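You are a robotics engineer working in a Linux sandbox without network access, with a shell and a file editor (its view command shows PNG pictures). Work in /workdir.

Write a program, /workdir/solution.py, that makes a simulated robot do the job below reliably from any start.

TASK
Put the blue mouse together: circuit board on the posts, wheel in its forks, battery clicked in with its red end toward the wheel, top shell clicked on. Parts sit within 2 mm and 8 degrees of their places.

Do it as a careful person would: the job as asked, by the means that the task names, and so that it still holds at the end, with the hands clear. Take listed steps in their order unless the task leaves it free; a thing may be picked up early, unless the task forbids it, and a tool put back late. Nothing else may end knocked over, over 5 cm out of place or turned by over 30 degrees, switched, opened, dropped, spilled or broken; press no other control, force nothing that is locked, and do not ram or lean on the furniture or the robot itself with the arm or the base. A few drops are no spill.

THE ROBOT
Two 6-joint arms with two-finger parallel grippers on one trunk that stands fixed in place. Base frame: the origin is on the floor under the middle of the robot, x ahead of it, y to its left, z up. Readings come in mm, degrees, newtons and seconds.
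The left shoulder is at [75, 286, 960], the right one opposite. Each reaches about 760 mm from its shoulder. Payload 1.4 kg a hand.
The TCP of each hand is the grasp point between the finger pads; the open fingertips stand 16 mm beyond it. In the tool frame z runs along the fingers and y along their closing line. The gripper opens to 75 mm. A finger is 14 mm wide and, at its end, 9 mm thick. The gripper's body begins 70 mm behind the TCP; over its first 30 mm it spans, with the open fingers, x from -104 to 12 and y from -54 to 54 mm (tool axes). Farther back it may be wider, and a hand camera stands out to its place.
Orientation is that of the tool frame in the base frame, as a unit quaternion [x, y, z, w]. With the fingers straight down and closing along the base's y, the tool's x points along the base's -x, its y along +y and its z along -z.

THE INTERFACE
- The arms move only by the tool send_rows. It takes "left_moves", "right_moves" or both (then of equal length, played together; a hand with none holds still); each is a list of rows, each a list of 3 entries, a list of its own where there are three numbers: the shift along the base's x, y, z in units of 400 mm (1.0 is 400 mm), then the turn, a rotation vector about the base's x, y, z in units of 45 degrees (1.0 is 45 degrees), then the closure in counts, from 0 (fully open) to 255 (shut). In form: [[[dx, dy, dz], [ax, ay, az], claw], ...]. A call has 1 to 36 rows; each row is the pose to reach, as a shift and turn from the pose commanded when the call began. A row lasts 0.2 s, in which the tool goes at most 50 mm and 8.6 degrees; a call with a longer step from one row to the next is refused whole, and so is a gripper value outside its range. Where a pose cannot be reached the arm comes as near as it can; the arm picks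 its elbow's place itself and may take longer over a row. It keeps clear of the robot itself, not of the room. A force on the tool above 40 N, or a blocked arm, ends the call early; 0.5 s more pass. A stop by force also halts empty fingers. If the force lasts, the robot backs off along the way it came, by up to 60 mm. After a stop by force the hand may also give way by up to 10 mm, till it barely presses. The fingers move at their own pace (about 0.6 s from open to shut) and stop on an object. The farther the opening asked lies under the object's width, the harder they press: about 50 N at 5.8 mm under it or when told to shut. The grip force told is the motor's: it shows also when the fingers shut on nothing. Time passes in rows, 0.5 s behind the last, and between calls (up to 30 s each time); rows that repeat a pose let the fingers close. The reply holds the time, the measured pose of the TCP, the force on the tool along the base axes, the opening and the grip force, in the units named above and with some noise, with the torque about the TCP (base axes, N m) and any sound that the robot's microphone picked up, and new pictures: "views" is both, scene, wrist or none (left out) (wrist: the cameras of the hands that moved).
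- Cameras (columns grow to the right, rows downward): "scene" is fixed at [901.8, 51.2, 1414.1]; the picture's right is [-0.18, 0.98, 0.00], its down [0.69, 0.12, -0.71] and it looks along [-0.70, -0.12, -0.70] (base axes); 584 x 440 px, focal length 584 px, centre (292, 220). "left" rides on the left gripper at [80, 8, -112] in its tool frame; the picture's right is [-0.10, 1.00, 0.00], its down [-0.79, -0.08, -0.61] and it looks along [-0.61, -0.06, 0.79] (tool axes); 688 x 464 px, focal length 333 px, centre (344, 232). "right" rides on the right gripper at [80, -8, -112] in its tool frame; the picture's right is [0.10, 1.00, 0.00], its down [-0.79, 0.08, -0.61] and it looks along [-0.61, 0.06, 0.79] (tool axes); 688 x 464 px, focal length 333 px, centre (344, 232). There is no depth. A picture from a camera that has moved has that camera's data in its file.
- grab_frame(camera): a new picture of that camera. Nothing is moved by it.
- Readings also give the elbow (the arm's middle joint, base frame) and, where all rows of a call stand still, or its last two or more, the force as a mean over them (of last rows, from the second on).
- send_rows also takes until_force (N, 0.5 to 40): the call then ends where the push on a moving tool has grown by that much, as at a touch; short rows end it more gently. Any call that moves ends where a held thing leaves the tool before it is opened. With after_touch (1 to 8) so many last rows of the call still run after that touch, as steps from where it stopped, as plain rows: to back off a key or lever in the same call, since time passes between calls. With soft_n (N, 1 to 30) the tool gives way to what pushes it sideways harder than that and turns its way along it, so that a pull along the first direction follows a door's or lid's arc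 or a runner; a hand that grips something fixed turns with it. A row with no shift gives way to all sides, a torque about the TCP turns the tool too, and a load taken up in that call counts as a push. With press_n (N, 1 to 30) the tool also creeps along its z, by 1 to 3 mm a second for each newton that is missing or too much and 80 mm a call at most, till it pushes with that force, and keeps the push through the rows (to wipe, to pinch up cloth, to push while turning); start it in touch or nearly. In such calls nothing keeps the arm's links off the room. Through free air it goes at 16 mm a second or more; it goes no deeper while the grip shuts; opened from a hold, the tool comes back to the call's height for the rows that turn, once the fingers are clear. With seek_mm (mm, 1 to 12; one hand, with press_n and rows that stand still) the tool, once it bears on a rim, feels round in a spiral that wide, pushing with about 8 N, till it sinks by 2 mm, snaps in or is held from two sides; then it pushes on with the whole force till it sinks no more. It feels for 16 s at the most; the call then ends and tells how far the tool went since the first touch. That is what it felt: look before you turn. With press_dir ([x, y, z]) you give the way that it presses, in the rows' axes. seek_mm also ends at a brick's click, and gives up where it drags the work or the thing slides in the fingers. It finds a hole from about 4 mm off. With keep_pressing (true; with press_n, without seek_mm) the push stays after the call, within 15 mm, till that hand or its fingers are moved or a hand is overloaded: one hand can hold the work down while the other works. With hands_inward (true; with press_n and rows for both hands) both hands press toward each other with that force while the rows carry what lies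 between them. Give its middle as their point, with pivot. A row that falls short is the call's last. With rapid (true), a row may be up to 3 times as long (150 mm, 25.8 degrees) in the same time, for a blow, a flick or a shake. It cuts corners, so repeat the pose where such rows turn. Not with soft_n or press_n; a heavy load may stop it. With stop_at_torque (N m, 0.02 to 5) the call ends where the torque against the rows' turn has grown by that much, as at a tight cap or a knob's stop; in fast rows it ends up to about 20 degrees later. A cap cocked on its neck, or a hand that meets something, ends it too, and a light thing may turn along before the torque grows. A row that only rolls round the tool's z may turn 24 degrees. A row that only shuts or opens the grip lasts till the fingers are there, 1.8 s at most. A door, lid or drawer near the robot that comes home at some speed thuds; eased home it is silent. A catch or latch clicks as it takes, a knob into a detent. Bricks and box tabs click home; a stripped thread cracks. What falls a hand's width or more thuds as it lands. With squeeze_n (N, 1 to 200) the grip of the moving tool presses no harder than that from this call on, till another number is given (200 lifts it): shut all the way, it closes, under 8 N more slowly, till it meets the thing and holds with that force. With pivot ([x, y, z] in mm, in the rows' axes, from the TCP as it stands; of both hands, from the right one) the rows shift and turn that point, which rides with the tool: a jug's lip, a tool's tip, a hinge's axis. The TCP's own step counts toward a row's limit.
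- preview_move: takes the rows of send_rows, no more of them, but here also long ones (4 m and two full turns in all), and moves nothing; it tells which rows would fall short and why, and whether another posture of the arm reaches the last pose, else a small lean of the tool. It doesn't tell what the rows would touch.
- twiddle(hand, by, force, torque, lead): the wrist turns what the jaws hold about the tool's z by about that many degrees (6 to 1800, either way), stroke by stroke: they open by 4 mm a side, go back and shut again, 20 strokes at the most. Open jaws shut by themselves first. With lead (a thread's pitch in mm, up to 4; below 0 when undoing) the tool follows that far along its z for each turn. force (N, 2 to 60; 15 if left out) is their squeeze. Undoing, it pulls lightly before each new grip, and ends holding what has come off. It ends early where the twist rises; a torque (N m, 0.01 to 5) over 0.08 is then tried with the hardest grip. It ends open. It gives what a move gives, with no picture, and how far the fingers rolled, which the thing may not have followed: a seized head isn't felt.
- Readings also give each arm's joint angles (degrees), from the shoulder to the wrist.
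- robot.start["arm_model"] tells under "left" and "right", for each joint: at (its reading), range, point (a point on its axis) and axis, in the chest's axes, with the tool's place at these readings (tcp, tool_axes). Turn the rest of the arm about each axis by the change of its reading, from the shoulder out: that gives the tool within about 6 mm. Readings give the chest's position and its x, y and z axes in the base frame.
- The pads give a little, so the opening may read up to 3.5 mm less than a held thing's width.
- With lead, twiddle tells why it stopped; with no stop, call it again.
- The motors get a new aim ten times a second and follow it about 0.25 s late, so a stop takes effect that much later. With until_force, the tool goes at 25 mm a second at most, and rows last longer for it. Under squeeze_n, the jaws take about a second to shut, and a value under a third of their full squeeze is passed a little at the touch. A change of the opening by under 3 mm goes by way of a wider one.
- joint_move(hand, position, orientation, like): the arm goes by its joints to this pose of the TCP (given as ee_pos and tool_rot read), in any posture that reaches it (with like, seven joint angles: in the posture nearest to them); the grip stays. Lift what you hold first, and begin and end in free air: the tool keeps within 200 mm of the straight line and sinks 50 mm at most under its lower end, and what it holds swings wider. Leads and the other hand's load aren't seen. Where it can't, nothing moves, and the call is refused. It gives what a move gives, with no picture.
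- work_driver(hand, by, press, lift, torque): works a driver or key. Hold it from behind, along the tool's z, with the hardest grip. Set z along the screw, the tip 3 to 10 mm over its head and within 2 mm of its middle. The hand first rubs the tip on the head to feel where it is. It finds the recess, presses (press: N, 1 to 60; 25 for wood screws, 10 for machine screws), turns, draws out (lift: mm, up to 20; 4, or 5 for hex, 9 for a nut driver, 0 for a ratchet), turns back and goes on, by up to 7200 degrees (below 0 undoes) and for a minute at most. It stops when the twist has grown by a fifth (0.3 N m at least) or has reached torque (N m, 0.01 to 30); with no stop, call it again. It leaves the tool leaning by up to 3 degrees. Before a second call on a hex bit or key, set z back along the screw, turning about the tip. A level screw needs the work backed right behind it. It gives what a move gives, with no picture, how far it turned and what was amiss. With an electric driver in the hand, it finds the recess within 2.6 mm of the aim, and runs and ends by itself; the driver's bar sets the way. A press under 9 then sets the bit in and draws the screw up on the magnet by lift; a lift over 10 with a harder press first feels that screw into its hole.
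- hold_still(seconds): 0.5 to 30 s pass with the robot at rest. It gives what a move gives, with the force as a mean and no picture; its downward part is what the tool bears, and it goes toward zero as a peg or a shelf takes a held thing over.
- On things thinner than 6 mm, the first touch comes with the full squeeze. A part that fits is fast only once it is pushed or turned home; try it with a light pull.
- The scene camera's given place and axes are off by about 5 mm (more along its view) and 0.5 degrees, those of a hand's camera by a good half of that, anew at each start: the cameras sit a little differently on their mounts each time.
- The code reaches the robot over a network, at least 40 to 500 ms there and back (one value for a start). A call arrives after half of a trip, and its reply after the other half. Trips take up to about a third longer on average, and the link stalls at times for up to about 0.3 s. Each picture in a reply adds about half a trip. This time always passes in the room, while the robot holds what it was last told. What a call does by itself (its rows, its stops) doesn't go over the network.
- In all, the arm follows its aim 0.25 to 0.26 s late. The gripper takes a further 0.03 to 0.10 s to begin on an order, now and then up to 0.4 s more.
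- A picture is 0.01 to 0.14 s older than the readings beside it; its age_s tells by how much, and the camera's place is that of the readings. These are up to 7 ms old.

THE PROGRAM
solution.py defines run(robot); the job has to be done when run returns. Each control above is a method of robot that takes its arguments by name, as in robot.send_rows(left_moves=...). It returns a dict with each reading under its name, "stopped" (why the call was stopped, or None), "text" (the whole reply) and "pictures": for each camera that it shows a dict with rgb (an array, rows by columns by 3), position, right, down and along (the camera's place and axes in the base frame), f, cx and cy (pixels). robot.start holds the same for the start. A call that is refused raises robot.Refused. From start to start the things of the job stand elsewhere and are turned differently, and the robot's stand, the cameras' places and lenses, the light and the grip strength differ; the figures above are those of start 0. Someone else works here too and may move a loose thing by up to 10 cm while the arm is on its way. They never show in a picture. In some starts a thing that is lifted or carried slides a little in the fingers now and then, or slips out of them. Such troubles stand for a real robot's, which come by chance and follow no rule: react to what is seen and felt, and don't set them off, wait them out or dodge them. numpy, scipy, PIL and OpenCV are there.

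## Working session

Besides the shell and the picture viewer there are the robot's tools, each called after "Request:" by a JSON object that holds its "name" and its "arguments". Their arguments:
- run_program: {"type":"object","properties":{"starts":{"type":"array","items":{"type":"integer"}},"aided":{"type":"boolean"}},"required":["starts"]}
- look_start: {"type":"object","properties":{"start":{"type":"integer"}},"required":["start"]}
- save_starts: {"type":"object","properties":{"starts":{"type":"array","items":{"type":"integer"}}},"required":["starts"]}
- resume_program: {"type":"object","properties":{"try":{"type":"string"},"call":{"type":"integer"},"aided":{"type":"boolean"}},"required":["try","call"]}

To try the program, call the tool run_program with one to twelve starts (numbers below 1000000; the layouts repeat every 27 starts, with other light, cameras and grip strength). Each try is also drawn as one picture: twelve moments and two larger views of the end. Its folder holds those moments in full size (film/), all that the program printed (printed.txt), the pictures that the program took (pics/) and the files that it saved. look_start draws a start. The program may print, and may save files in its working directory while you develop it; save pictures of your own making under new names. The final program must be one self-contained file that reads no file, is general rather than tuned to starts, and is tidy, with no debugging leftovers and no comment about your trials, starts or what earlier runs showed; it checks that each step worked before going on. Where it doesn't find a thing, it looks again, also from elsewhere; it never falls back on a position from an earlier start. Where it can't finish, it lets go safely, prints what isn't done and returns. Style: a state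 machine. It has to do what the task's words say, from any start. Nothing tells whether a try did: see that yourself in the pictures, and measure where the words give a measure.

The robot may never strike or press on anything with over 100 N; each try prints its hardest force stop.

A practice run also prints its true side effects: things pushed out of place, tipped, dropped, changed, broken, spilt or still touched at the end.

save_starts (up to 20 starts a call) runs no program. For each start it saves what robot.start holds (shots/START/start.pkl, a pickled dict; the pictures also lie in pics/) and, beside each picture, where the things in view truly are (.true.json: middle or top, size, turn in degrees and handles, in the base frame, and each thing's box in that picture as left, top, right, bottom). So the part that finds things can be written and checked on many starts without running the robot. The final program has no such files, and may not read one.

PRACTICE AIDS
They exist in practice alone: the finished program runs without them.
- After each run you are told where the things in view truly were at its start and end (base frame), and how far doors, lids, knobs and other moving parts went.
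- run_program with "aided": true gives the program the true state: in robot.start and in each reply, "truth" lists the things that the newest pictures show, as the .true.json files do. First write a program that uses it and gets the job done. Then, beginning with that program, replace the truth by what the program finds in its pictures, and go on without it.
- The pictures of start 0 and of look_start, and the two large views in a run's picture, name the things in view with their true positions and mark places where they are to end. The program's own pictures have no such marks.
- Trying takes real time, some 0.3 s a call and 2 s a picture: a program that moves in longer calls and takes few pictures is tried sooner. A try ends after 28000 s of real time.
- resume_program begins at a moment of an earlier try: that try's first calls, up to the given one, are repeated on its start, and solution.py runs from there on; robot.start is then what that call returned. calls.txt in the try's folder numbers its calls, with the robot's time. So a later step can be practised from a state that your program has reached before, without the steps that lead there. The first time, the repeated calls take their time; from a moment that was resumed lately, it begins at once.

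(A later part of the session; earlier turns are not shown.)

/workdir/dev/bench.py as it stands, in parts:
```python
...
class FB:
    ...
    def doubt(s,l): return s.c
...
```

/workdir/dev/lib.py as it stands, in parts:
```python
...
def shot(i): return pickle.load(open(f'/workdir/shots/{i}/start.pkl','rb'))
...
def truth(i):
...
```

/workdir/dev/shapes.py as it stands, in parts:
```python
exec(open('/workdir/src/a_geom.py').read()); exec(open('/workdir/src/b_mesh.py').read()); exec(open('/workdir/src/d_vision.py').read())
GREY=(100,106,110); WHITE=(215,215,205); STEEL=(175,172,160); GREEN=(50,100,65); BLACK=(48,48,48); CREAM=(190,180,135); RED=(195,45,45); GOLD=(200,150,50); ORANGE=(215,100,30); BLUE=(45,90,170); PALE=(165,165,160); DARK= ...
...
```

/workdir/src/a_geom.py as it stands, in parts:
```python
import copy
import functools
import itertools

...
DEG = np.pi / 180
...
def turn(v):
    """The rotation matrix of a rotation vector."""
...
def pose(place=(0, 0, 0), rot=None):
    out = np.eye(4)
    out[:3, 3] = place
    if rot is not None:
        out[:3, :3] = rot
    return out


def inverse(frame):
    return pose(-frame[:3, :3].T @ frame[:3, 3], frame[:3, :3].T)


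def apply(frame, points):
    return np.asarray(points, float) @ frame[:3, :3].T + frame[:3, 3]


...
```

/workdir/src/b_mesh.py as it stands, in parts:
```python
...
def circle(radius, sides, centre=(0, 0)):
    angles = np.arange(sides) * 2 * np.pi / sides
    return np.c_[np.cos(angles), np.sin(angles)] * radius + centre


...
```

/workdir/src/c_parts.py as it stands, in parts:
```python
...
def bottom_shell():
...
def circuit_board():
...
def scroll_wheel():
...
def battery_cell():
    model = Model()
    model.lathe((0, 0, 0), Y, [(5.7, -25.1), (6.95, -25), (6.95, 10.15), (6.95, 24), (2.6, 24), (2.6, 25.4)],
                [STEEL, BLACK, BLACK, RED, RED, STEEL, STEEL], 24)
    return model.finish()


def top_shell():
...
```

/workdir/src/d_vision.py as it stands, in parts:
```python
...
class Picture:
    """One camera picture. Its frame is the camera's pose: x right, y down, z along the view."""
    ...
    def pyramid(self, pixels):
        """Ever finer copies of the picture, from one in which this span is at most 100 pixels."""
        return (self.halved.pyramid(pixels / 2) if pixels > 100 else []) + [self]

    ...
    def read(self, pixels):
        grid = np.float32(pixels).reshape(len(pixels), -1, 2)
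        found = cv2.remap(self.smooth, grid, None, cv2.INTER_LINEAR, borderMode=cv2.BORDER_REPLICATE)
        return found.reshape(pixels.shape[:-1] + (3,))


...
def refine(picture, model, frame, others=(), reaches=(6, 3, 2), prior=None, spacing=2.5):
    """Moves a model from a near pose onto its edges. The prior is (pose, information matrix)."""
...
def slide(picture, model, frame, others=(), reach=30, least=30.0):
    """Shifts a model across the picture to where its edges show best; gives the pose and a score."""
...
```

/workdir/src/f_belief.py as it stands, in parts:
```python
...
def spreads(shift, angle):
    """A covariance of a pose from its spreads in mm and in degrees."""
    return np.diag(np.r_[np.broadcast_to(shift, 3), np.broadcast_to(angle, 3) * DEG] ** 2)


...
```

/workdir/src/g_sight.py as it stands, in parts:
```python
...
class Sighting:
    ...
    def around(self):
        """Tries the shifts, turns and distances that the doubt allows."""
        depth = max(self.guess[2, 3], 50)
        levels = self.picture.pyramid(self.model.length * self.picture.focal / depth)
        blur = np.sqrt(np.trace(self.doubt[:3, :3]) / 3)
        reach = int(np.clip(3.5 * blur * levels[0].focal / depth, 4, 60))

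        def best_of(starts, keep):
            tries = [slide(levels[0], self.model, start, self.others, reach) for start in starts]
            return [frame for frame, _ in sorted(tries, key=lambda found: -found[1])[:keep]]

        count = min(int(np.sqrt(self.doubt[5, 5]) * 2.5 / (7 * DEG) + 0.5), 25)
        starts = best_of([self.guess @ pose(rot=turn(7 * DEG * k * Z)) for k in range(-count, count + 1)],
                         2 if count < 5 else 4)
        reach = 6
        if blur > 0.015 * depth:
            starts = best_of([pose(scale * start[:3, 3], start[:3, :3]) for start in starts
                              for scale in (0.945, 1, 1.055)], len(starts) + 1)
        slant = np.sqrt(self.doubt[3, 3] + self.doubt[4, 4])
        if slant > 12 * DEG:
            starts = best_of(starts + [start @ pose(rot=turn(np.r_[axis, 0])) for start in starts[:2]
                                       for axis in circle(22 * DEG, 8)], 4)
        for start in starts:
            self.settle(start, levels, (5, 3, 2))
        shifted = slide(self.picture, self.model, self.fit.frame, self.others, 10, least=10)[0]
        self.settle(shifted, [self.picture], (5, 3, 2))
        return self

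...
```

```bash
cd /workdir; python - <<'E'
s=open('src/g_sight.py').read()
s=s.replace("""        count = min(int(np.sqrt(self.doubt[5, 5]) * 2.5 / (7 * DEG) + 0.5), 25)
        starts = best_of([self.guess @ pose(rot=turn(7 * DEG * k * Z)) for k in range(-count, count + 1)],
                         2 if count < 5 else 4)
""","""        count = min(int(np.sqrt(self.doubt[5, 5]) * 2.5 / (7 * DEG) + 0.5), 4)
        starts = best_of([self.guess @ pose(rot=turn(7 * DEG * k * Z)) for k in range(-count, count + 1)], 2)
""")
s+='''def blobs(picture, camera, part):
    """Places on the bench where the picture shows a patch of the part's colour and size, with their misfit."""
    colours = picture.smooth.reshape(-1, 3)
    brightness = colours.sum(1)
    white = np.median(colours[(brightness >= np.percentile(brightness, 60)) & (colours.max(1) < 250)
                              | (brightness <= np.percentile(brightness, 1))], axis=0) + 1
    hue, saturation, value = cv2.split(cv2.cvtColor(picture.smooth * (white.mean() / white), cv2.COLOR_RGB2HSV))
    height = BENCH_HEIGHT + 4 + part.middle

    def on_bench(pixel):
        ray = camera[:3, :3] @ picture.ray(pixel)
        depth = (height - camera[2, 3]) / min(ray[2], -0.1)
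        return camera[:3, 3] + depth * ray, depth / picture.focal

    def disc(width):
        return cv2.getStructuringElement(cv2.MORPH_ELLIPSE, (int(width / on_bench(picture.centre)[1] / 2) * 2 + 1,) * 2)

    if part.hue is None:
        around = cv2.morphologyEx(value, cv2.MORPH_CLOSE, np.ones_like(disc(70)))
        mask = cv2.morphologyEx(np.uint8((value < 0.72 * around) & (saturation < 0.4)), cv2.MORPH_CLOSE, disc(8))
        mask = cv2.morphologyEx(mask, cv2.MORPH_OPEN, disc(22))
    else:
        middle, spread, least = part.hue
        mask = np.uint8((np.abs((hue - middle + 180) % 360 - 180) < spread) & (saturation * value > 6)
                        & (saturation > least))
        mask = cv2.morphologyEx(mask, cv2.MORPH_CLOSE, disc(9))
    found = []
    _, _, stats, centres = cv2.connectedComponentsWithStats(mask)
    for area, centre in zip(stats[1:, cv2.CC_STAT_AREA], centres[1:]):
        place, scale = on_bench(centre)
        misfit = abs(np.log(area * scale ** 2 / part.area))
        if misfit < 1.9 and 150 < place[0] < 720 and abs(place[1]) < 600:
            found.append((misfit, place))
    return found


def recognise(picture, camera, part, place, others=()):
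    """Tries the part at a place in every heading, and leaning if it may; gives the best fit."""
    view = inverse(camera)
    depth = apply(view, place)[2]
    levels = picture.pyramid(1.5 * part.model.length * picture.focal / depth)
    reach = int(16 * levels[0].focal / depth) + 2
    firmness = np.linalg.inv(spreads(10, (part.lean / 2 + 3, part.lean / 2 + 3, 10)))
    best = None
    for leans in ([(0, 0)], circle(22 * DEG, 6))[:1 + (part.lean > 10)]:
        tries = [slide(levels[0], part.model,
                       view @ pose(place, turn(np.r_[lean, 0]) @ turn(yaw * Z)) @ pose(-part.centre), others, reach)
                 for lean in leans for yaw in np.arange(0, 360, 12) * DEG]
        for start, _ in sorted(tries, key=lambda found: -found[1])[:5]:
            frame, reaches = start, (5, 3, 2)
            for level in levels:
                fit = refine(level, part.model, frame, others, reaches, (start, firmness))
                frame, reaches = fit.frame, (3, 2)
            best = fit if best is None or fit.score > best.score else best
        if best.score > part.sure + 0.1:
            break
    return best


'''
open('src/g_sight.py','w').write(s)
s=open('src/c_parts.py').read()
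s+='''@dataclasses.dataclass
class Part:
    name: str
    model: Model
    hue: tuple          # middle, spread (degrees) and least saturation of its colour
    area: float         # of that colour, seen from above
    sure: float         # share of its edges that shows when its model fits
    rest: float = 0     # height of its origin over what it lies on
    lean: float = 3     # degrees by which it may lean where it lies

    def __post_init__(self):
        self.centre = (self.model.points.min(0) + self.model.points.max(0)) / 2
        self.middle = self.rest + self.centre[2]


BASE = Part("bottom shell", bottom_shell(), None, 5000, 0.48, rest=0.8, lean=0.3)
BOARD = Part("circuit board", circuit_board(), (145, 40, 0.09), 900, 0.4, lean=20)
WHEEL = Part("wheel", scroll_wheel(), (20, 11, 0.5), 250, 0.28, rest=13)
BATTERY = Part("battery", battery_cell(), (358, 11, 0.42), 190, 0.36, rest=7)
TOP = Part("top shell", top_shell(), (217, 16, 0.35), 5500, 0.38)


'''
open('src/c_parts.py','w').write(s)
s=open('src/a_geom.py').read()
s=s.replace("import copy\n","import copy\nimport dataclasses\n")
open('src/a_geom.py','w').write(s)
E
cd dev; echo "PART=dict(base=BASE,board=BOARD,wheel=WHEEL,battery=BATTERY,top=TOP)" >> lib.py; cat > t5.py <<'E'
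from lib import *
for i in range(27):
    pic=Picture(shot(i)['pictures']['scene']); T=truth(i); out='%2d'%i
    for n,p in PART.items():
        c=blobs(pic,pic.frame,p); true=apply(T[n],p.centre)
        c.sort(key=lambda x:x[0]+(np.linalg.norm(x[1]-T['base'][:3,3])/150 if n!='base' else 0))
        k=[j for j,(m,pl) in enumerate(c) if np.linalg.norm(pl-true)<32]
        out+=' | %s %s/%d'%(n,'%d m%.1f d%2.0f'%(k[0],c[k[0]][0],np.linalg.norm(c[k[0]][1]-true)) if k else '-- NONE --',len(c))
    print(out)
E
python t5.py
```

```text
 0 | base 0 m0.1 d11/7 | board 0 m0.6 d 9/4 | wheel 0 m0.6 d 6/1 | battery 0 m0.0 d20/1 | top 0 m0.0 d12/1
 1 | base 0 m0.0 d26/6 | board -- NONE --/3 | wheel 0 m0.3 d16/1 | battery 0 m0.3 d28/1 | top 0 m0.1 d25/1
 2 | base 1 m0.3 d 9/8 | board 0 m0.7 d10/4 | wheel 0 m0.4 d10/1 | battery 0 m0.2 d12/1 | top 0 m0.0 d 6/1
 3 | base 0 m0.2 d 3/13 | board 0 m0.8 d18/5 | wheel 0 m0.6 d 7/7 | battery 0 m0.0 d20/4 | top 0 m0.0 d12/1
 4 | base 1 m0.3 d 6/8 | board 0 m0.9 d21/5 | wheel 0 m0.7 d 6/1 | battery 0 m0.1 d21/2 | top 0 m0.1 d11/1
 5 | base 0 m0.4 d24/6 | board 0 m0.3 d24/2 | wheel 0 m0.4 d 6/2 | battery 0 m0.1 d18/3 | top 0 m0.1 d12/1
 6 | base 0 m0.2 d12/8 | board 0 m0.8 d23/5 | wheel 0 m0.6 d 7/1 | battery 0 m0.0 d19/1 | top 0 m0.0 d11/1
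 7 | base 0 m0.6 d19/6 | board 0 m0.3 d14/1 | wheel 0 m0.7 d 4/2 | battery 0 m0.0 d19/2 | top 0 m0.0 d12/1
 8 | base 0 m0.2 d11/5 | board 0 m1.9 d19/2 | wheel 0 m0.3 d10/1 | battery 0 m0.2 d19/1 | top 0 m0.0 d11/1
 9 | base 0 m0.2 d22/8 | board 0 m1.1 d 6/5 | wheel 0 m0.4 d11/2 | battery 0 m0.1 d11/1 | top 0 m0.1 d 3/1
10 | base 2 m0.4 d25/6 | board -- NONE --/3 | wheel 0 m0.4 d 4/2 | battery 0 m0.2 d10/1 | top 0 m0.0 d 6/1
11 | base 0 m0.2 d23/9 | board 0 m0.4 d17/1 | wheel 0 m0.4 d 3/2 | battery 0 m0.0 d16/1 | top 0 m0.1 d10/1
12 | base 0 m0.0 d 6/8 | board 0 m0.4 d10/5 | wheel 0 m0.6 d12/2 | battery 0 m0.0 d23/2 | top 0 m0.1 d 8/1
13 | base 2 m0.2 d11/9 | board 0 m0.8 d19/4 | wheel 0 m0.3 d 4/1 | battery 0 m0.2 d18/2 | top 0 m0.1 d13/1
14 | base 0 m0.1 d 2/9 | board 0 m0.9 d10/6 | wheel 0 m0.5 d12/1 | battery 0 m0.4 d30/2 | top 0 m0.1 d 2/2
15 | base 1 m0.5 d25/4 | board 0 m0.2 d10/4 | wheel 0 m0.3 d11/3 | battery 0 m0.2 d15/1 | top 0 m0.0 d 7/1
16 | base 1 m0.3 d11/8 | board 0 m0.3 d10/7 | wheel 0 m0.5 d 7/1 | battery 0 m0.1 d12/3 | top 0 m0.1 d 1/1
17 | base 0 m0.1 d24/12 | board 0 m0.6 d17/4 | wheel 0 m0.8 d 9/5 | battery 0 m0.4 d12/2 | top 0 m0.1 d14/1
18 | base 0 m0.6 d27/10 | board 0 m1.7 d14/6 | wheel 0 m0.4 d 2/1 | battery 0 m0.0 d18/1 | top 0 m0.1 d 9/1
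19 | base 0 m0.0 d 6/8 | board 0 m1.1 d 6/4 | wheel 0 m0.8 d18/2 | battery 0 m0.1 d16/3 | top 0 m0.0 d 7/1
20 | base 2 m0.2 d 8/16 | board 0 m0.4 d17/5 | wheel 0 m0.5 d14/3 | battery 0 m0.1 d21/2 | top 0 m0.0 d11/2
21 | base 0 m0.0 d18/7 | board 0 m0.7 d32/2 | wheel 0 m0.8 d15/1 | battery 0 m0.0 d 5/1 | top 0 m0.1 d14/1
22 | base 0 m0.1 d 9/10 | board 0 m0.5 d16/3 | wheel 0 m0.3 d11/1 | battery 0 m0.2 d 8/1 | top 0 m0.1 d 7/1
23 | base 0 m0.2 d10/5 | board 0 m0.3 d 9/3 | wheel 0 m0.4 d17/1 | battery 0 m0.2 d10/1 | top 0 m0.0 d 8/1
24 | base 0 m0.1 d 2/9 | board 0 m1.1 d 7/4 | wheel 0 m0.4 d14/1 | battery 0 m0.1 d17/2 | top 0 m0.0 d 5/2
25 | base 0 m0.4 d26/6 | board 0 m0.4 d10/2 | wheel 0 m0.4 d12/1 | battery 0 m0.0 d 4/1 | top 0 m0.1 d 3/1
26 | base -- NONE --/12 | board 0 m0.5 d24/4 | wheel 0 m1.0 d15/2 | battery 0 m0.4 d 7/2 | top 0 m0.1 d18/2
```

```bash
cd /workdir; ls; ls src dev; wc -l src/*; cat src/a_geom.py src/b_mesh.py src/c_parts.py
```

```text
dev
pics
runs
shots
solution.py
src
start0
view
dev:
base.pkl
battery.pkl
bench.py
board.pkl
board2.pkl
bviews.pkl
calib.py
ex1.py
ex2.py
ex3.py
ex4.py
ex5.py
ex6.py
explib.py
finger.pkl
fit_all.py
fit_base.py
fit_finger.py
fric.py
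kin.py
lib.py
plot.py
ref004.pkl
ref005.pkl
ref006.pkl
ref007.pkl
shapes.py
t1.py
t2.py
t3.py
t4.py
t5.py
tools.py
top.pkl
wheel.pkl
wild.txt

src:
a_geom.py
b_mesh.py
c_parts.py
d_vision.py
e_arm.py
f_belief.py
g_sight.py
   71 src/a_geom.py
  108 src/b_mesh.py
  129 src/c_parts.py
  213 src/d_vision.py
  110 src/e_arm.py
  132 src/f_belief.py
  126 src/g_sight.py
  889 total
import copy
import dataclasses
import functools
import itertools

import cv2
import numpy as np
from scipy.spatial import Delaunay
from scipy.spatial.transform import Rotation

# Lengths are in mm, angles in radians unless a name says otherwise, poses are 4 x 4 matrices.

# ---------------------------------------------------------------- geometry

X, Y, Z = np.eye(3)
DEG = np.pi / 180


def unit(v):
    return v / np.maximum(np.linalg.norm(v, axis=-1, keepdims=True), 1e-12)


def turn(v):
    """The rotation matrix of a rotation vector."""
    angle = float(np.sqrt(np.dot(v, v)))
    if angle < 1e-12:
        return np.eye(3)
    x, y, z = np.asarray(v) / angle
    k = np.array([[0, -z, y], [z, 0, -x], [-y, x, 0]])
    return np.eye(3) + np.sin(angle) * k + (1 - np.cos(angle)) * k @ k


def turn_vector(rot):
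    return Rotation.from_matrix(rot).as_rotvec()


def pose(place=(0, 0, 0), rot=None):
    out = np.eye(4)
    out[:3, 3] = place
    if rot is not None:
        out[:3, :3] = rot
    return out


def inverse(frame):
    return pose(-frame[:3, :3].T @ frame[:3, 3], frame[:3, :3].T)


def apply(frame, points):
    return np.asarray(points, float) @ frame[:3, :3].T + frame[:3, 3]


def nudge(frame, step):
    """The pose after a shift and a turn (six numbers) along its own axes."""
    return frame @ pose(step[:3], turn(step[3:]))


def difference(frame, other):
    """The six numbers that nudge frame to other."""
    rel = inverse(frame) @ other
    return np.r_[rel[:3, 3], turn_vector(rel[:3, :3])]


def heading(frame):
    return np.arctan2(frame[1, 0] - frame[0, 1], frame[0, 0] + frame[1, 1])


def tilt(frame):
    return np.arccos(np.clip(frame[2, 2], -1, 1))


# ---------------------------------------------------------------- models of the things

class Model:
    """A coloured triangle mesh made of closed solids."""

    def __init__(self):
        self.points, self.faces, self.colours, self.lines = np.zeros((0, 3)), [], [], []

    def solid(self, points, faces, colours):
        faces = np.array(faces)
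        if np.linalg.det((points - points.mean(0))[faces]).sum() < 0:
            faces = faces[:, ::-1]
        self.faces += list(faces + len(self.points))
        self.colours += colours
        self.points = np.vstack([self.points, points])

    def loft(self, rings, colours):
        """Joins rings of points and caps both ends; one colour, or one per cap and band."""
        n, last = len(rings[0]), len(rings) - 1
        colours = colours if isinstance(colours, list) else [colours] * (last + 2)
        faces = [(0, i + 1, i) for i in range(1, n - 1)]
        paint = [colours[0]] * (n - 2)
        for k, i in itertools.product(range(last), range(n)):
            a, b = k * n + i, k * n + (i + 1) % n
            faces += [(a, b, b + n), (a, b + n, a + n)]
            paint += [colours[k + 1]] * 2
        faces += [(last * n, last * n + i, last * n + i + 1) for i in range(1, n - 1)]
        self.solid(np.vstack(rings).astype(float), faces, paint + [colours[-1]] * (n - 2))

    def box(self, xs, ys, zs, colour):
        corners = [(xs[0], ys[0]), (xs[1], ys[0]), (xs[1], ys[1]), (xs[0], ys[1])]
        self.loft([at_height(corners, z) for z in zs], colour)

    def lathe(self, origin, axis, profile, colours, sides=20):
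        """A solid of revolution; the profile holds (radius, place along the axis)."""
        u = np.roll(axis, 1)
        ring = circle(1 / np.sqrt(np.sinc(2 / sides)), sides) @ np.array([u, np.cross(axis, u)])
        self.loft([np.asarray(origin) + r * ring + h * axis for r, h in profile], colours)

    def plate(self, loops, span, colour, axes=(0, 1, 2)):
        """An outline with holes (these run the other way round), drawn out over a span."""
        flat = np.vstack(loops).astype(float)
        contours = [np.float32(loop) for loop in loops]
        cap = []
        for face in Delaunay(flat).simplices:
            middle = tuple(flat[face].mean(0))
            if sum(cv2.pointPolygonTest(c, middle, False) > 0 for c in contours) == 1:
                cap.append(face)
        n, first = len(flat), 0
        faces = [f[::-1] for f in cap] + [f + n for f in cap]
        for loop in loops:
            for i in range(len(loop)):
                a, b = first + i, first + (i + 1) % len(loop)
                faces += [(a, b, b + n), (a, b + n, a + n)]
            first += len(loop)
        points = np.zeros((2 * n, 3))
        points[:, list(axes)] = np.vstack([at_height(flat, h) for h in span])
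        self.solid(points, faces, [colour] * len(faces))

    def seam(self, points):
        """A thin dark line on the surface."""
        first = len(self.points)
        self.lines += [(first + i, first + i + 1) for i in range(len(points) - 1)]
        self.points = np.vstack([self.points, points])

    def finish(self, exact=None):
        """Finds the edges. Points that are not exact only hide what lies behind them."""
        self.faces, self.colours = np.array(self.faces), np.array(self.colours, float)
        a, b, c = self.points[self.faces].transpose(1, 0, 2)
        self.normals = unit(np.cross(b - a, c - a))
        shared = {}
        for index, face in enumerate(self.faces.tolist()):
            for i in range(3):
                shared.setdefault(tuple(sorted((face[i], face[i - 1]))), []).append(index)
        shared = {ends: sides for ends, sides in shared.items()
                  if len(sides) == 2 and (exact is None or exact[list(ends)].all())}
        self.edges, self.sides = np.array(list(shared)), np.array(list(shared.values()))
        one, two = self.sides.T
        self.sharp = ((self.normals[one] * self.normals[two]).sum(1) < np.cos(38 * DEG)) | (
            self.colours[one] != self.colours[two]).any(1)
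        self.lines = np.array(self.lines, int).reshape(-1, 2)
        self.length = np.ptp(self.points, axis=0).max()
        return self


def at_height(flat, z):
    return np.c_[np.asarray(flat, float), np.broadcast_to(z, len(flat))]


def circle(radius, sides, centre=(0, 0)):
    angles = np.arange(sides) * 2 * np.pi / sides
    return np.c_[np.cos(angles), np.sin(angles)] * radius + centre


def mirrored(half):
    """A closed outline from its right half, which is listed from back to front."""
    half = np.asarray(half, float)
    return np.vstack([half, half[::-1] * (-1, 1)])


def rounded(xs, ys, radius, steps=3):
    corners = [(xs[1] - radius, ys[1] - radius), (xs[0] + radius, ys[1] - radius),
               (xs[0] + radius, ys[0] + radius), (xs[1] - radius, ys[0] + radius)]
    return np.array([np.add(corner, (radius * np.cos(a), radius * np.sin(a)))
                     for k, corner in enumerate(corners)
                     for a in (k + np.linspace(0, 1, steps + 1)) * np.pi / 2])


GREY, WHITE, STEEL, DULL = (100, 106, 110), (215, 215, 205), (175, 172, 160), (120, 120, 116)
GREEN, BLACK, CREAM, RED = (50, 100, 65), (48, 48, 48), (190, 180, 135), (195, 45, 45)
GOLD, ORANGE, BLUE, PALE, DARK = (200, 150, 50), (215, 100, 30), (45, 90, 170), (165, 165, 160), (25, 30, 45)

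# Each part's x points to the mouse's right, its y to the mouse's front (the wheel's end), its z up.
STATIONS = 58 * np.array([-1, -.965, -.91, -.83, -.72, -.55, -.3, 0, .3, .55, .72, .83, .91, .965, 1])


def half_width(y):
    return 29.05 * (1 - np.abs(y / 59.55) ** 3.17) ** (1 / 3.17)


def bottom_shell():
    model = Model()
    outline = mirrored(np.c_[half_width(STATIONS), STATIONS])
    inside = outline * (0.88, 0.94)
    model.loft([at_height(outline, 0), at_height(outline, 7.1), at_height(inside, 7.1), at_height(inside, 1)], GREY)
    outer, inner = (mirrored(np.vstack([np.multiply(quarter, (1, -1)), quarter[-2::-1]])) for quarter in (
        [(12.4, 55.2), (17.0, 52.1), (21.5, 45.2), (25.3, 30.3), (26.4, 0)],
        [(11.8, 53.7), (15.7, 51.3), (20.0, 44.9), (23.8, 30.3), (24.9, 0)]))
    model.loft([at_height(outer, 1.2), at_height(outer, 11), at_height(inner, 11), at_height(inner, 2)], GREY)
    for side in (-1, 1):
        model.lathe((side * 12, 15, 0), Z, [(3.35, 2), (3.35, 5.1)], GREY, 12)
        model.lathe((side * 12, 15, 0), Z, [(1.55, 5.1), (1.55, 9.8), (0.3, 12.5)], [DULL, DULL, STEEL, STEEL], 10)
        for span in ((-49.8, -35.1), (-9.2, 5.4)):
            model.box((side * 8.4, side * 9.65), span, (2, 9.6), GREY)
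    model.box((-12, 12), (40.5, 43.4), (2, 5.1), GREY)
    for span in ((-50.3, -48.8), (3.4, 5.9)):
        model.box((-7.3, 7.3), span, (2, 15.1), [DULL, DULL, STEEL])
    for xs, ys in (((-4.15, 4.15), (-5.85, -4.05)), ((-0.9, 0.9), (-9.1, -0.8)), ((-3.7, 3.7), (-40.8, -39.1))):
        model.box(xs, ys, (2, 2.1), WHITE)
    return model.finish()


def circuit_board():
    model = Model()
    holes = [circle(2.18, 12, (side * 12, -13))[::-1] for side in (-1, 1)]
    model.plate([rounded((-17.5, 17.5), (-18, 18), 2.1), *holes], (0, 1.6), GREEN)
    model.box((-5.5, 5.5), (-16, -8), (1.6, 4.05), BLACK)
    model.lathe((0, -12, 0), Z, [(1.5, 4.05), (1.5, 4.25)], GOLD, 12)
    for side in (-1, 1):
        model.box((side * 10.3, side * 16.25), (2.6, 15.4), (1.6, 8), BLACK)
        model.box((side * 11.75, side * 14.8), (11.25, 12.8), (8, 8.95), RED)
        model.box((side * 4.2, side * 7.6), (1, 11.05), (1.6, 13.9), CREAM)
        for end in (-1, 1):
            model.loft([at_height(np.multiply([(x, y), (7.6, y), (7.6, 5.05), (x, 5.05)], (side, end)) + (0, 6), z)
                        for x, y, z in ((4.2, 1.8, 12.9), (4.2, 1.8, 15.8), (5.55, 3.8, 18.4))], CREAM)
    return model.finish()


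def scroll_wheel():
    model = Model()
    model.lathe((0, 0, 0), X, [(12, -3.5), (12, 3.5)], ORANGE, 28)
    for side in (-1, 1):
        model.lathe((0, 0, 0), X, [(8.5, side * 3.5), (8.5, side * 4.1)], PALE)
        model.lathe((0, 0, 0), X, [(1.4, side * 4.1), (1.4, side * 8.7)], STEEL, 10)
    return model.finish()


def battery_cell():
    model = Model()
    model.lathe((0, 0, 0), Y, [(5.7, -25.1), (6.95, -25), (6.95, 10.15), (6.95, 24), (2.6, 24), (2.6, 25.4)],
                [STEEL, BLACK, BLACK, RED, RED, STEEL, STEEL], 24)
    return model.finish()


def top_shell():
    crest = [14.9, 18.5, 21.4, 24.55, 26.2, 27.9, 27.85, 26.85, 25.05, 22.8, 20.6, 18.45, 16.7, 14.6, 12.6]
    across = np.cos(np.linspace(0, np.pi, 21))
    across = np.r_[1, np.sign(across) * np.abs(across) ** 0.8, -1]

    def surface(x, y):
        x, y = np.broadcast_arrays(x, y)
        dome = (1 - np.minimum(1, np.abs(x / half_width(y))) ** 2.6) ** (1 / 2.6)
        return np.c_[x, y, 7.7 + (np.interp(y, STATIONS, crest) - 7.7) * dome]

    def section(y):
        points = surface(across * half_width(y), y)
        points[[0, -1], 2] = 0
        return points

    model = Model()
    model.loft([section(y) for y in STATIONS], BLUE)
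    model.seam(section(2.1)[1:-1])
    for span in ((2.1, 21.2), (46.9, 57)):
        model.seam(surface(0, np.linspace(*span, 4)))
    model.loft([surface([-4.4, 4.4, 4.4, -4.4], y) + np.outer([-0.3, -0.3, 0.25, 0.25], Z)
                for y in np.linspace(21.2, 46.9, 5)], DARK)
    return model.finish()


# Cuts through a finger: tool z, front and back x, thickness at front and back, gap to the pad's plane.
FINGER = np.array([(16, 3.4, -7.2, 2.7, 2, 0), (13, 3.2, -10.2, 3.5, 3, 0), (8, 3.4, -15.1, 4.2, 4, 0),
                   (0, 3.4, -22.5, 5.7, 5, 0.2), (-10, 3.2, -31.5, 7.5, 6, 0.8), (-25, 3.7, -45, 13, 8, 1.7),
                   (-45, 3.3, -60.5, 22, 10, 2.4), (-68, 10, -90, 23, 12, 3.5)])


def gripper(opening):
    model = Model()
    for side in (-1, 1):
        model.loft([np.array([(x, side * (opening / 2 + y), z)
                              for x, y in ((front, gap), (front, thick), (back, thin), (back, gap))])
                    for z, front, back, thick, thin, gap in FINGER], BLACK)
    model.box((-100, 10), (-54, 54), (-100, -68), BLACK)
    return model.finish(exact=model.points[:, 2] > -50)


@dataclasses.dataclass
class Part:
    name: str
    model: Model
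    hue: tuple          # middle, spread (degrees) and least saturation of its colour
    area: float         # of that colour, seen from above
    sure: float         # share of its edges that shows when its model fits
    rest: float = 0     # height of its origin over what it lies on
    lean: float = 3     # degrees by which it may lean where it lies

    def __post_init__(self):
        self.centre = (self.model.points.min(0) + self.model.points.max(0)) / 2
        self.middle = self.rest + self.centre[2]


BASE = Part("bottom shell", bottom_shell(), None, 5000, 0.48, rest=0.8, lean=0.3)
BOARD = Part("circuit board", circuit_board(), (145, 40, 0.09), 900, 0.4, lean=20)
WHEEL = Part("wheel", scroll_wheel(), (20, 11, 0.5), 250, 0.28, rest=13)
BATTERY = Part("battery", battery_cell(), (358, 11, 0.42), 190, 0.36, rest=7)
TOP = Part("top shell", top_shell(), (217, 16, 0.35), 5500, 0.38)
```

```bash
cd /workdir; cat src/d_vision.py src/e_arm.py
```

```text
# ---------------------------------------------------------------- fitting models to pictures

BACKGROUND = np.array([165.0, 165.0, 155.0])


class Picture:
    """One camera picture. Its frame is the camera's pose: x right, y down, z along the view."""

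    def __init__(self, data):
        self.rgb = np.ascontiguousarray(data["rgb"])
        self.smooth = cv2.GaussianBlur(self.rgb.astype(np.float32), (0, 0), 0.6)
        axes = np.c_[data["right"], data["down"], data["along"]]
        self.frame = pose(data["position"], Rotation.from_matrix(axes).as_matrix())
        self.focal = float(data["f"])
        self.centre = np.array([data["cx"], data["cy"]], float) - 0.5
        self.size = np.array(self.rgb.shape[1::-1])

    def halved(self):
        small = copy.copy(self)
        vars(small).pop("slopes", None)
        small.smooth = cv2.pyrDown(self.smooth)
        small.focal, small.centre, small.size = self.focal / 2, self.centre / 2, (self.size + 1) // 2
        return small

    def slopes(self):
        soft = cv2.GaussianBlur(self.smooth, (0, 0), 1.0)
        return np.pad(np.dstack(np.gradient(soft, axis=(1, 0))), ((100, 100), (100, 100), (0, 0)))

    def pyramid(self, pixels):
        """Ever finer copies of the picture, from one in which this span is at most 100 pixels."""
        return (self.halved.pyramid(pixels / 2) if pixels > 100 else []) + [self]

    def project(self, points):
        """Pixels of points that are given in the camera's axes."""
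        return points[..., :2] / np.maximum(points[..., 2:], 1.0) * self.focal + self.centre

    def ray(self, pixels):
        flat = (np.asarray(pixels, float) - self.centre) / self.focal
        return np.concatenate([flat, np.ones(flat.shape[:-1] + (1,))], -1)

    def contains(self, pixels, margin=2):
        return ((pixels > margin) & (pixels < self.size - 1 - margin)).all(-1)

    def read(self, pixels):
        grid = np.float32(pixels).reshape(len(pixels), -1, 2)
        found = cv2.remap(self.smooth, grid, None, cv2.INTER_LINEAR, borderMode=cv2.BORDER_REPLICATE)
        return found.reshape(pixels.shape[:-1] + (3,))


class Drawing:
    """What a picture should show of some models, each at a pose in the camera's axes."""

    def __init__(self, picture, placed):
        self.picture = picture
        up = picture.frame[2, :3]
        corners, normals, colours, owners = [], [], [], []
        for index, (model, frame) in enumerate(placed):
            points = apply(frame, model.points)[model.faces]
            normal = model.normals @ frame[:3, :3].T
            shown = ((points[:, 0] * normal).sum(1) < 0) & (points[:, :, 2].min(1) > 5)
            light = 0.6 + 0.4 * np.clip(normal[shown] @ up, 0, 1)
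            corners.append(points[shown])
            normals.append(normal[shown])
            colours.append(model.colours[shown] * light[:, None])
            owners.append(np.full(shown.sum(), index))
        corners, self.normals = np.concatenate(corners), np.concatenate(normals)
        self.colours = np.vstack(colours + [BACKGROUND])
        self.owners = np.concatenate(owners + [[-1]])
        self.offsets = (corners[:, 0] * self.normals).sum(1)
        self.flat = picture.project(corners)
        self.low, self.high = self.flat.min(1), self.flat.max(1)

    def cast(self, pixels):
        """The nearest face at each pixel (-1 for none) and its depth."""
        u, v = pixels[:, :1], pixels[:, 1:]
        row, face = np.nonzero((u >= self.low[:, 0]) & (u <= self.high[:, 0])
                               & (v >= self.low[:, 1]) & (v <= self.high[:, 1]))
        a = self.flat[face] - pixels[row, None]
        b = np.roll(a, 1, axis=1)
        inside = (a[..., 0] * b[..., 1] - a[..., 1] * b[..., 0] >= 0).all(1)
        row, face = row[inside], face[inside]
        depth = self.offsets[face] / (self.picture.ray(pixels[row]) * self.normals[face]).sum(1)
        order = np.argsort(-depth)
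        faces, depths = np.full(len(pixels), -1), np.full(len(pixels), np.inf)
        faces[row[order]], depths[row[order]] = face[order], depth[order]
        return faces, depths


class Edges:
    """Points on a model's visible edges, with the colour step that each should show."""

    def __init__(self, picture, model, frame, others=(), spacing=2.5, least=10.0):
        points = apply(frame, model.points)
        facing = ((points[model.faces[:, 0]] * (model.normals @ frame[:3, :3].T)).sum(1) < 0)[model.sides]
        ends = model.edges[(facing[:, 0] != facing[:, 1]) | (facing[:, 0] & model.sharp)]
        is_seam = np.r_[np.zeros(len(ends), bool), np.ones(len(model.lines), bool)]
        ends = np.vstack([ends, model.lines])
        flat = picture.project(points)
        along = flat[ends[:, 1]] - flat[ends[:, 0]]
        length = np.minimum(np.linalg.norm(along, axis=1), 1000) * (points[ends, 2].min(1) > 5)
        counts = np.diff(np.round(np.r_[0, np.cumsum(length)] / spacing)).astype(int)
        edge = np.repeat(np.arange(len(ends)), counts)
        share = (np.arange(len(edge)) - (np.cumsum(counts) - counts)[edge] + 0.5) / counts[edge]
        ends, is_seam = ends[edge], is_seam[edge]
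        own = model.points[ends[:, 0]] * (1 - share[:, None]) + model.points[ends[:, 1]] * share[:, None]
        seen = apply(frame, own)
        pixels = picture.project(seen)
        normals = unit(along[edge][:, ::-1] * (-1, 1))
        drawing = Drawing(picture, [(model, frame), *others])
        behind, depth_behind = drawing.cast(pixels - 0.35 * normals)
        ahead, depth_ahead = drawing.cast(pixels + 0.35 * normals)
        step = drawing.colours[ahead] - drawing.colours[behind]
        step[is_seam] = -0.5 * drawing.colours[ahead[is_seam]]
        contrast = np.linalg.norm(step, axis=1)
        slack = np.where(is_seam, 1.5, 0.4)
        keep = picture.contains(pixels) & (contrast > least) & (
            np.maximum(depth_behind, depth_ahead) > seen[:, 2] - slack)
        self.ends, self.share, self.is_seam = ends[keep], share[keep], is_seam[keep]
        self.points, self.pixels, self.normals = own[keep], pixels[keep], normals[keep]
        self.contrast, step = contrast[keep], step[keep]
        tint = step - step.mean(1, keepdims=True)
        tinted = np.clip((np.linalg.norm(tint, axis=1, keepdims=True) - 15) / 25, 0, 1) * ~self.is_seam[:, None]
        self.step = unit(step - 0.75 * tinted * (step - tint))
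        self.outline = ((behind < 0) | (ahead < 0))[keep]
        self.picture = picture

    def __len__(self):
        return len(self.points)

    def scan(self, reach):
        """Measures how well the expected step shows across each edge point, every half pixel."""
        steps = np.arange(-reach - 1.5, reach + 1.6, 0.5)
        across = self.pixels[:, None] + steps[None, :, None] * self.normals[:, None]
        side = self.normals[:, None, ::-1] * (-1, 1)
        colours = sum(self.picture.read(across + k * side) for k in (-1, 0, 1)) / 3
        level = (colours * self.step[:, None]).sum(2)
        slope = level[:, 4:-2] - level[:, 2:-4]
        ridge = level[:, 3:-3] - np.maximum(level[:, :-6], level[:, 6:])
        self.response = np.maximum(np.where(self.is_seam[:, None], ridge, slope), 0)
        self.steps = steps[3:-3]
        left, mid, right = self.response[:, :-2], self.response[:, 1:-1], self.response[:, 2:]
        is_peak = (mid > left) & (mid >= right)
        self.peaks = self.steps[1:-1] + 0.25 * (right - left) / np.maximum(2 * mid - left - right, 1e-6) * is_peak
        expected = 2.0 + 0.08 * self.contrast[:, None]
        self.strength = is_peak * mid ** 2 / (mid ** 2 + expected ** 2)

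    def match(self, offsets, spread):
        """For each point, moved by its offset: the miss to the best peak nearby, and a weight."""
        misses = self.peaks - offsets[:, None]
        merit = self.strength ** 2 / (1 + (misses / spread) ** 2) ** 2
        rows, best = np.arange(len(self)), merit.argmax(1)
        return misses[rows, best], merit[rows, best]

    def linearise(self, frame):
        """Each point's offset across its edge at this pose, and how a nudge changes that."""
        seen = apply(frame, self.points)
        pixels = self.picture.project(seen)
        pull = np.c_[self.normals * self.picture.focal,
                     -((pixels - self.picture.centre) * self.normals).sum(1)] / seen[:, 2:]
        pull = pull @ frame[:3, :3]
        return ((pixels - self.pixels) * self.normals).sum(1), np.c_[pull, np.cross(self.points, pull)]


class Fit:
    """A model's pose in a camera's axes, the share of its edges found, and the pose's information."""

    def __init__(self, frame, score, information, count):
        self.frame, self.score, self.information, self.count = frame, score, information, count


EDGE_NOISE = 1.0


def refine(picture, model, frame, others=(), reaches=(6, 3, 2), prior=None, spacing=2.5):
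    """Moves a model from a near pose onto its edges. The prior is (pose, information matrix)."""
    anchor, firmness = prior or (frame, np.diag([1 / 20 ** 2] * 3 + [1 / 0.2 ** 2] * 3))
    for reach in reaches:
        edges = Edges(picture, model, frame, others, spacing)
        if len(edges) < 12:
            return Fit(frame, 0.0, np.zeros((6, 6)), 0)
        edges.scan(reach + 1)
        for spread in np.geomspace(0.6 * reach, max(0.2 * reach, 0.7), 6):
            offsets, slopes = edges.linearise(frame)
            misses, weights = edges.match(offsets, spread)
            weighted = slopes.T * weights / EDGE_NOISE ** 2
            information = weighted @ slopes
            frame = nudge(frame, np.linalg.solve(information + firmness,
                                                 weighted @ misses + firmness @ difference(frame, anchor)))
    weights = edges.match(edges.linearise(frame)[0], 1.2)[1]
    importance = np.minimum(edges.contrast, 60)
    return Fit(frame, float(weights @ importance / importance.sum()), information, len(edges))


def slide(picture, model, frame, others=(), reach=30, least=30.0):
    """Shifts a model across the picture to where its edges show best; gives the pose and a score."""
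    edges = Edges(picture, model, frame, others, least=least)
    if len(edges) < 8:
        return frame, 0.0
    total = np.zeros((2 * reach + 1, 2 * reach + 1), np.float32)
    solid = ~edges.is_seam
    wanted = np.float32(edges.normals[:, :, None] * edges.step[:, None]).reshape(-1, 6)
    for (u, v), want, contrast in zip(np.round(edges.pixels[solid]).astype(int) + 100, wanted[solid],
                                      edges.contrast[solid]):
        found = picture.slopes[v - reach:v + reach + 1, u - reach:u + reach + 1] @ want
        total += found / (np.abs(found) + 0.06 * contrast + 1)
    v, u = np.unravel_index(total.argmax(), total.shape)
    middle = picture.project(frame[:3, 3])
    before, after = unit(picture.ray([middle, middle + (u - reach, v - reach)]))
    return pose(rot=turn(np.cross(before, after))) @ frame, float(total.max() / max(solid.sum(), 1))


# ---------------------------------------------------------------- the arms

JOINTS = [0, 1, 3, 4, 5, 6]
LEVER = np.array([1, 1, 1, 150, 150, 150])


class Arm:
    """An arm's kinematics and its moves, all in terms of its own readings."""

    def __init__(self, robot, side):
        self.robot, self.side = robot, side
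        start = robot.start
        model = start["arm_model"][side]
        chest = pose(start["chest position"], np.array(start["chest axes"]).T)
        self.zero = np.array(model["at"])[JOINTS] * DEG
        self.limits = np.array(model["range"])[JOINTS].T * DEG
        self.pivots = apply(chest, model["point"])[JOINTS]
        self.axes = unit(np.array(model["axis"])[JOINTS] @ chest[:3, :3].T)
        self.rest = chest @ pose(model["tcp"], Rotation.from_matrix(np.array(model["tool_axes"]).T).as_matrix())
        self.claw = 0
        self.read(start)
        self.aim = self.forward(self.joints)[0]
        self.mount = inverse(self.aim) @ Picture(start["pictures"][side]).frame

    def forward(self, joints):
        """The tool's pose, how each joint nudges it, and the joints' places and axes."""
        rot, shift = np.eye(3), np.zeros(3)
        pivots, axes = np.empty((6, 3)), np.empty((6, 3))
        for i in range(6):
            pivots[i], axes[i] = rot @ self.pivots[i] + shift, rot @ self.axes[i]
            rot = rot @ turn(self.axes[i] * (joints[i] - self.zero[i]))
            shift = pivots[i] - rot @ self.pivots[i]
        tool = pose(shift, rot) @ self.rest
        slopes = np.c_[np.cross(axes, tool[:3, 3] - pivots) @ tool[:3, :3], axes @ tool[:3, :3]].T
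        return tool, slopes, pivots, axes

    def solve(self, goal, joints):
        """The joint angles for a tool pose, from a guess; None if it is out of reach."""
        for _ in range(25):
            tool, slopes = self.forward(joints)[:2]
            miss, slopes = difference(tool, goal) * LEVER, slopes * LEVER[:, None]
            if np.linalg.norm(miss) < 0.01:
                return joints
            step = np.linalg.solve(slopes.T @ slopes + 4 * np.eye(6), slopes.T @ miss)
            joints = np.clip(joints + step * min(1, 0.5 / np.abs(step).max()), *(self.limits + [[-0.2], [0.2]]))
            joints[2] = max(joints[2], 15 * DEG)
        return None

    def posture(self, goal):
        """Joint angles with the elbow up for a tool pose, from scratch."""
        toward = goal[:3, 3] - self.pivots[0]
        joints = np.array([np.arctan2(toward[1], toward[0]) * self.axes[0, 2], 0.7, 1.3, 1.0, np.pi / 2, 0])
        tool, slopes = self.forward(joints)[:2]
        joints[5] = heading(inverse(tool) @ goal) * np.sign(slopes[5, 5])
        return self.solve(goal, joints) if abs(joints[5]) < self.limits[1, 5] + 0.4 else None

    def loads(self, joints):
        """The weight's torque on the shoulder, the elbow and the two wrist joints, roughly scaled."""
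        tool, _, pivots, axes = self.forward(joints)
        masses = np.array([apply(tool, (-44, 0, -110)), 0.8 * pivots[3], 0.8 * pivots[2]])
        weights = np.array([1, 0.8, 0.8])
        return np.array([np.cross(masses[:n].sum(0) - weights[:n].sum() * pivots[i], -Z) @ axes[i]
                         for i, n in ((1, 3), (2, 2), (3, 1), (4, 1))]) / 300

    def read(self, reply):
        side = self.side
        self.joints = np.array(reply[side + "_joint angles"])[JOINTS] * DEG
        self.sharpen(pose(reply[side + "_ee_pos"], Rotation.from_quat(reply[side + "_tool_rot"]).as_matrix()))
        self.opening = float(reply[side + "_opening"])
        self.force = np.array(reply[side + "_contact_force"], float)

    def sharpen(self, tool):
        """Brings the coarsely rounded joint angles in line with a reading of the tool's pose."""
        frame, slopes = self.forward(self.joints)[:2]
        weighted = slopes.T * LEVER ** 2
        self.joints = self.joints + np.linalg.solve(weighted @ slopes + 40 ** 2 * np.eye(6),
                                                    weighted @ difference(frame, tool))

    def send(self, poses, **options):
        """Commands tool poses, one for each row."""
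        rows = [[((p[:3, 3] - self.aim[:3, 3]) / 400).tolist(),
                 (turn_vector(p[:3, :3] @ self.aim[:3, :3].T) / (45 * DEG)).tolist(), self.claw] for p in poses]
        reply = self.robot.send_rows(**{self.side + "_moves": rows}, views="none", **options)
        self.read(reply)
        cut_short = reply["stopped"] or "out of reach" in reply["text"]
        self.aim = self.forward(self.joints)[0] if cut_short else poses[-1]
        return reply

    def follow(self, waypoints, pace=35.0, rest=3, **options):
        """Moves through waypoints in joint space, at most pace mm a row, and rests there."""
        poses, joints = [], self.commanded()
        for goal in waypoints:
            spans = [np.abs(self.forward(at)[1] @ (goal - joints)) for at in (joints, (joints + goal) / 2, goal)]
            count = max(max(np.linalg.norm(s[:3]) / pace, np.linalg.norm(s[3:]) / (7.5 * DEG)) for s in spans)
            poses += [self.forward(at)[0] for at in np.linspace(joints, goal, int(count) + 2)[1:]]
            joints = goal
        poses += poses[-1:] * rest
        replies = []
        while poses and not (replies and replies[-1]["stopped"]):
            count = next((i for i, p in enumerate(poses[:36])
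                          if np.linalg.norm(difference(self.aim, p)[3:]) > 150 * DEG), 36)
            replies.append(self.send(poses[:count], **options))
            poses = poses[count:]
        return replies[-1]

    def commanded(self):
        joints = self.solve(self.aim, self.joints)
        return self.joints if joints is None else joints
```

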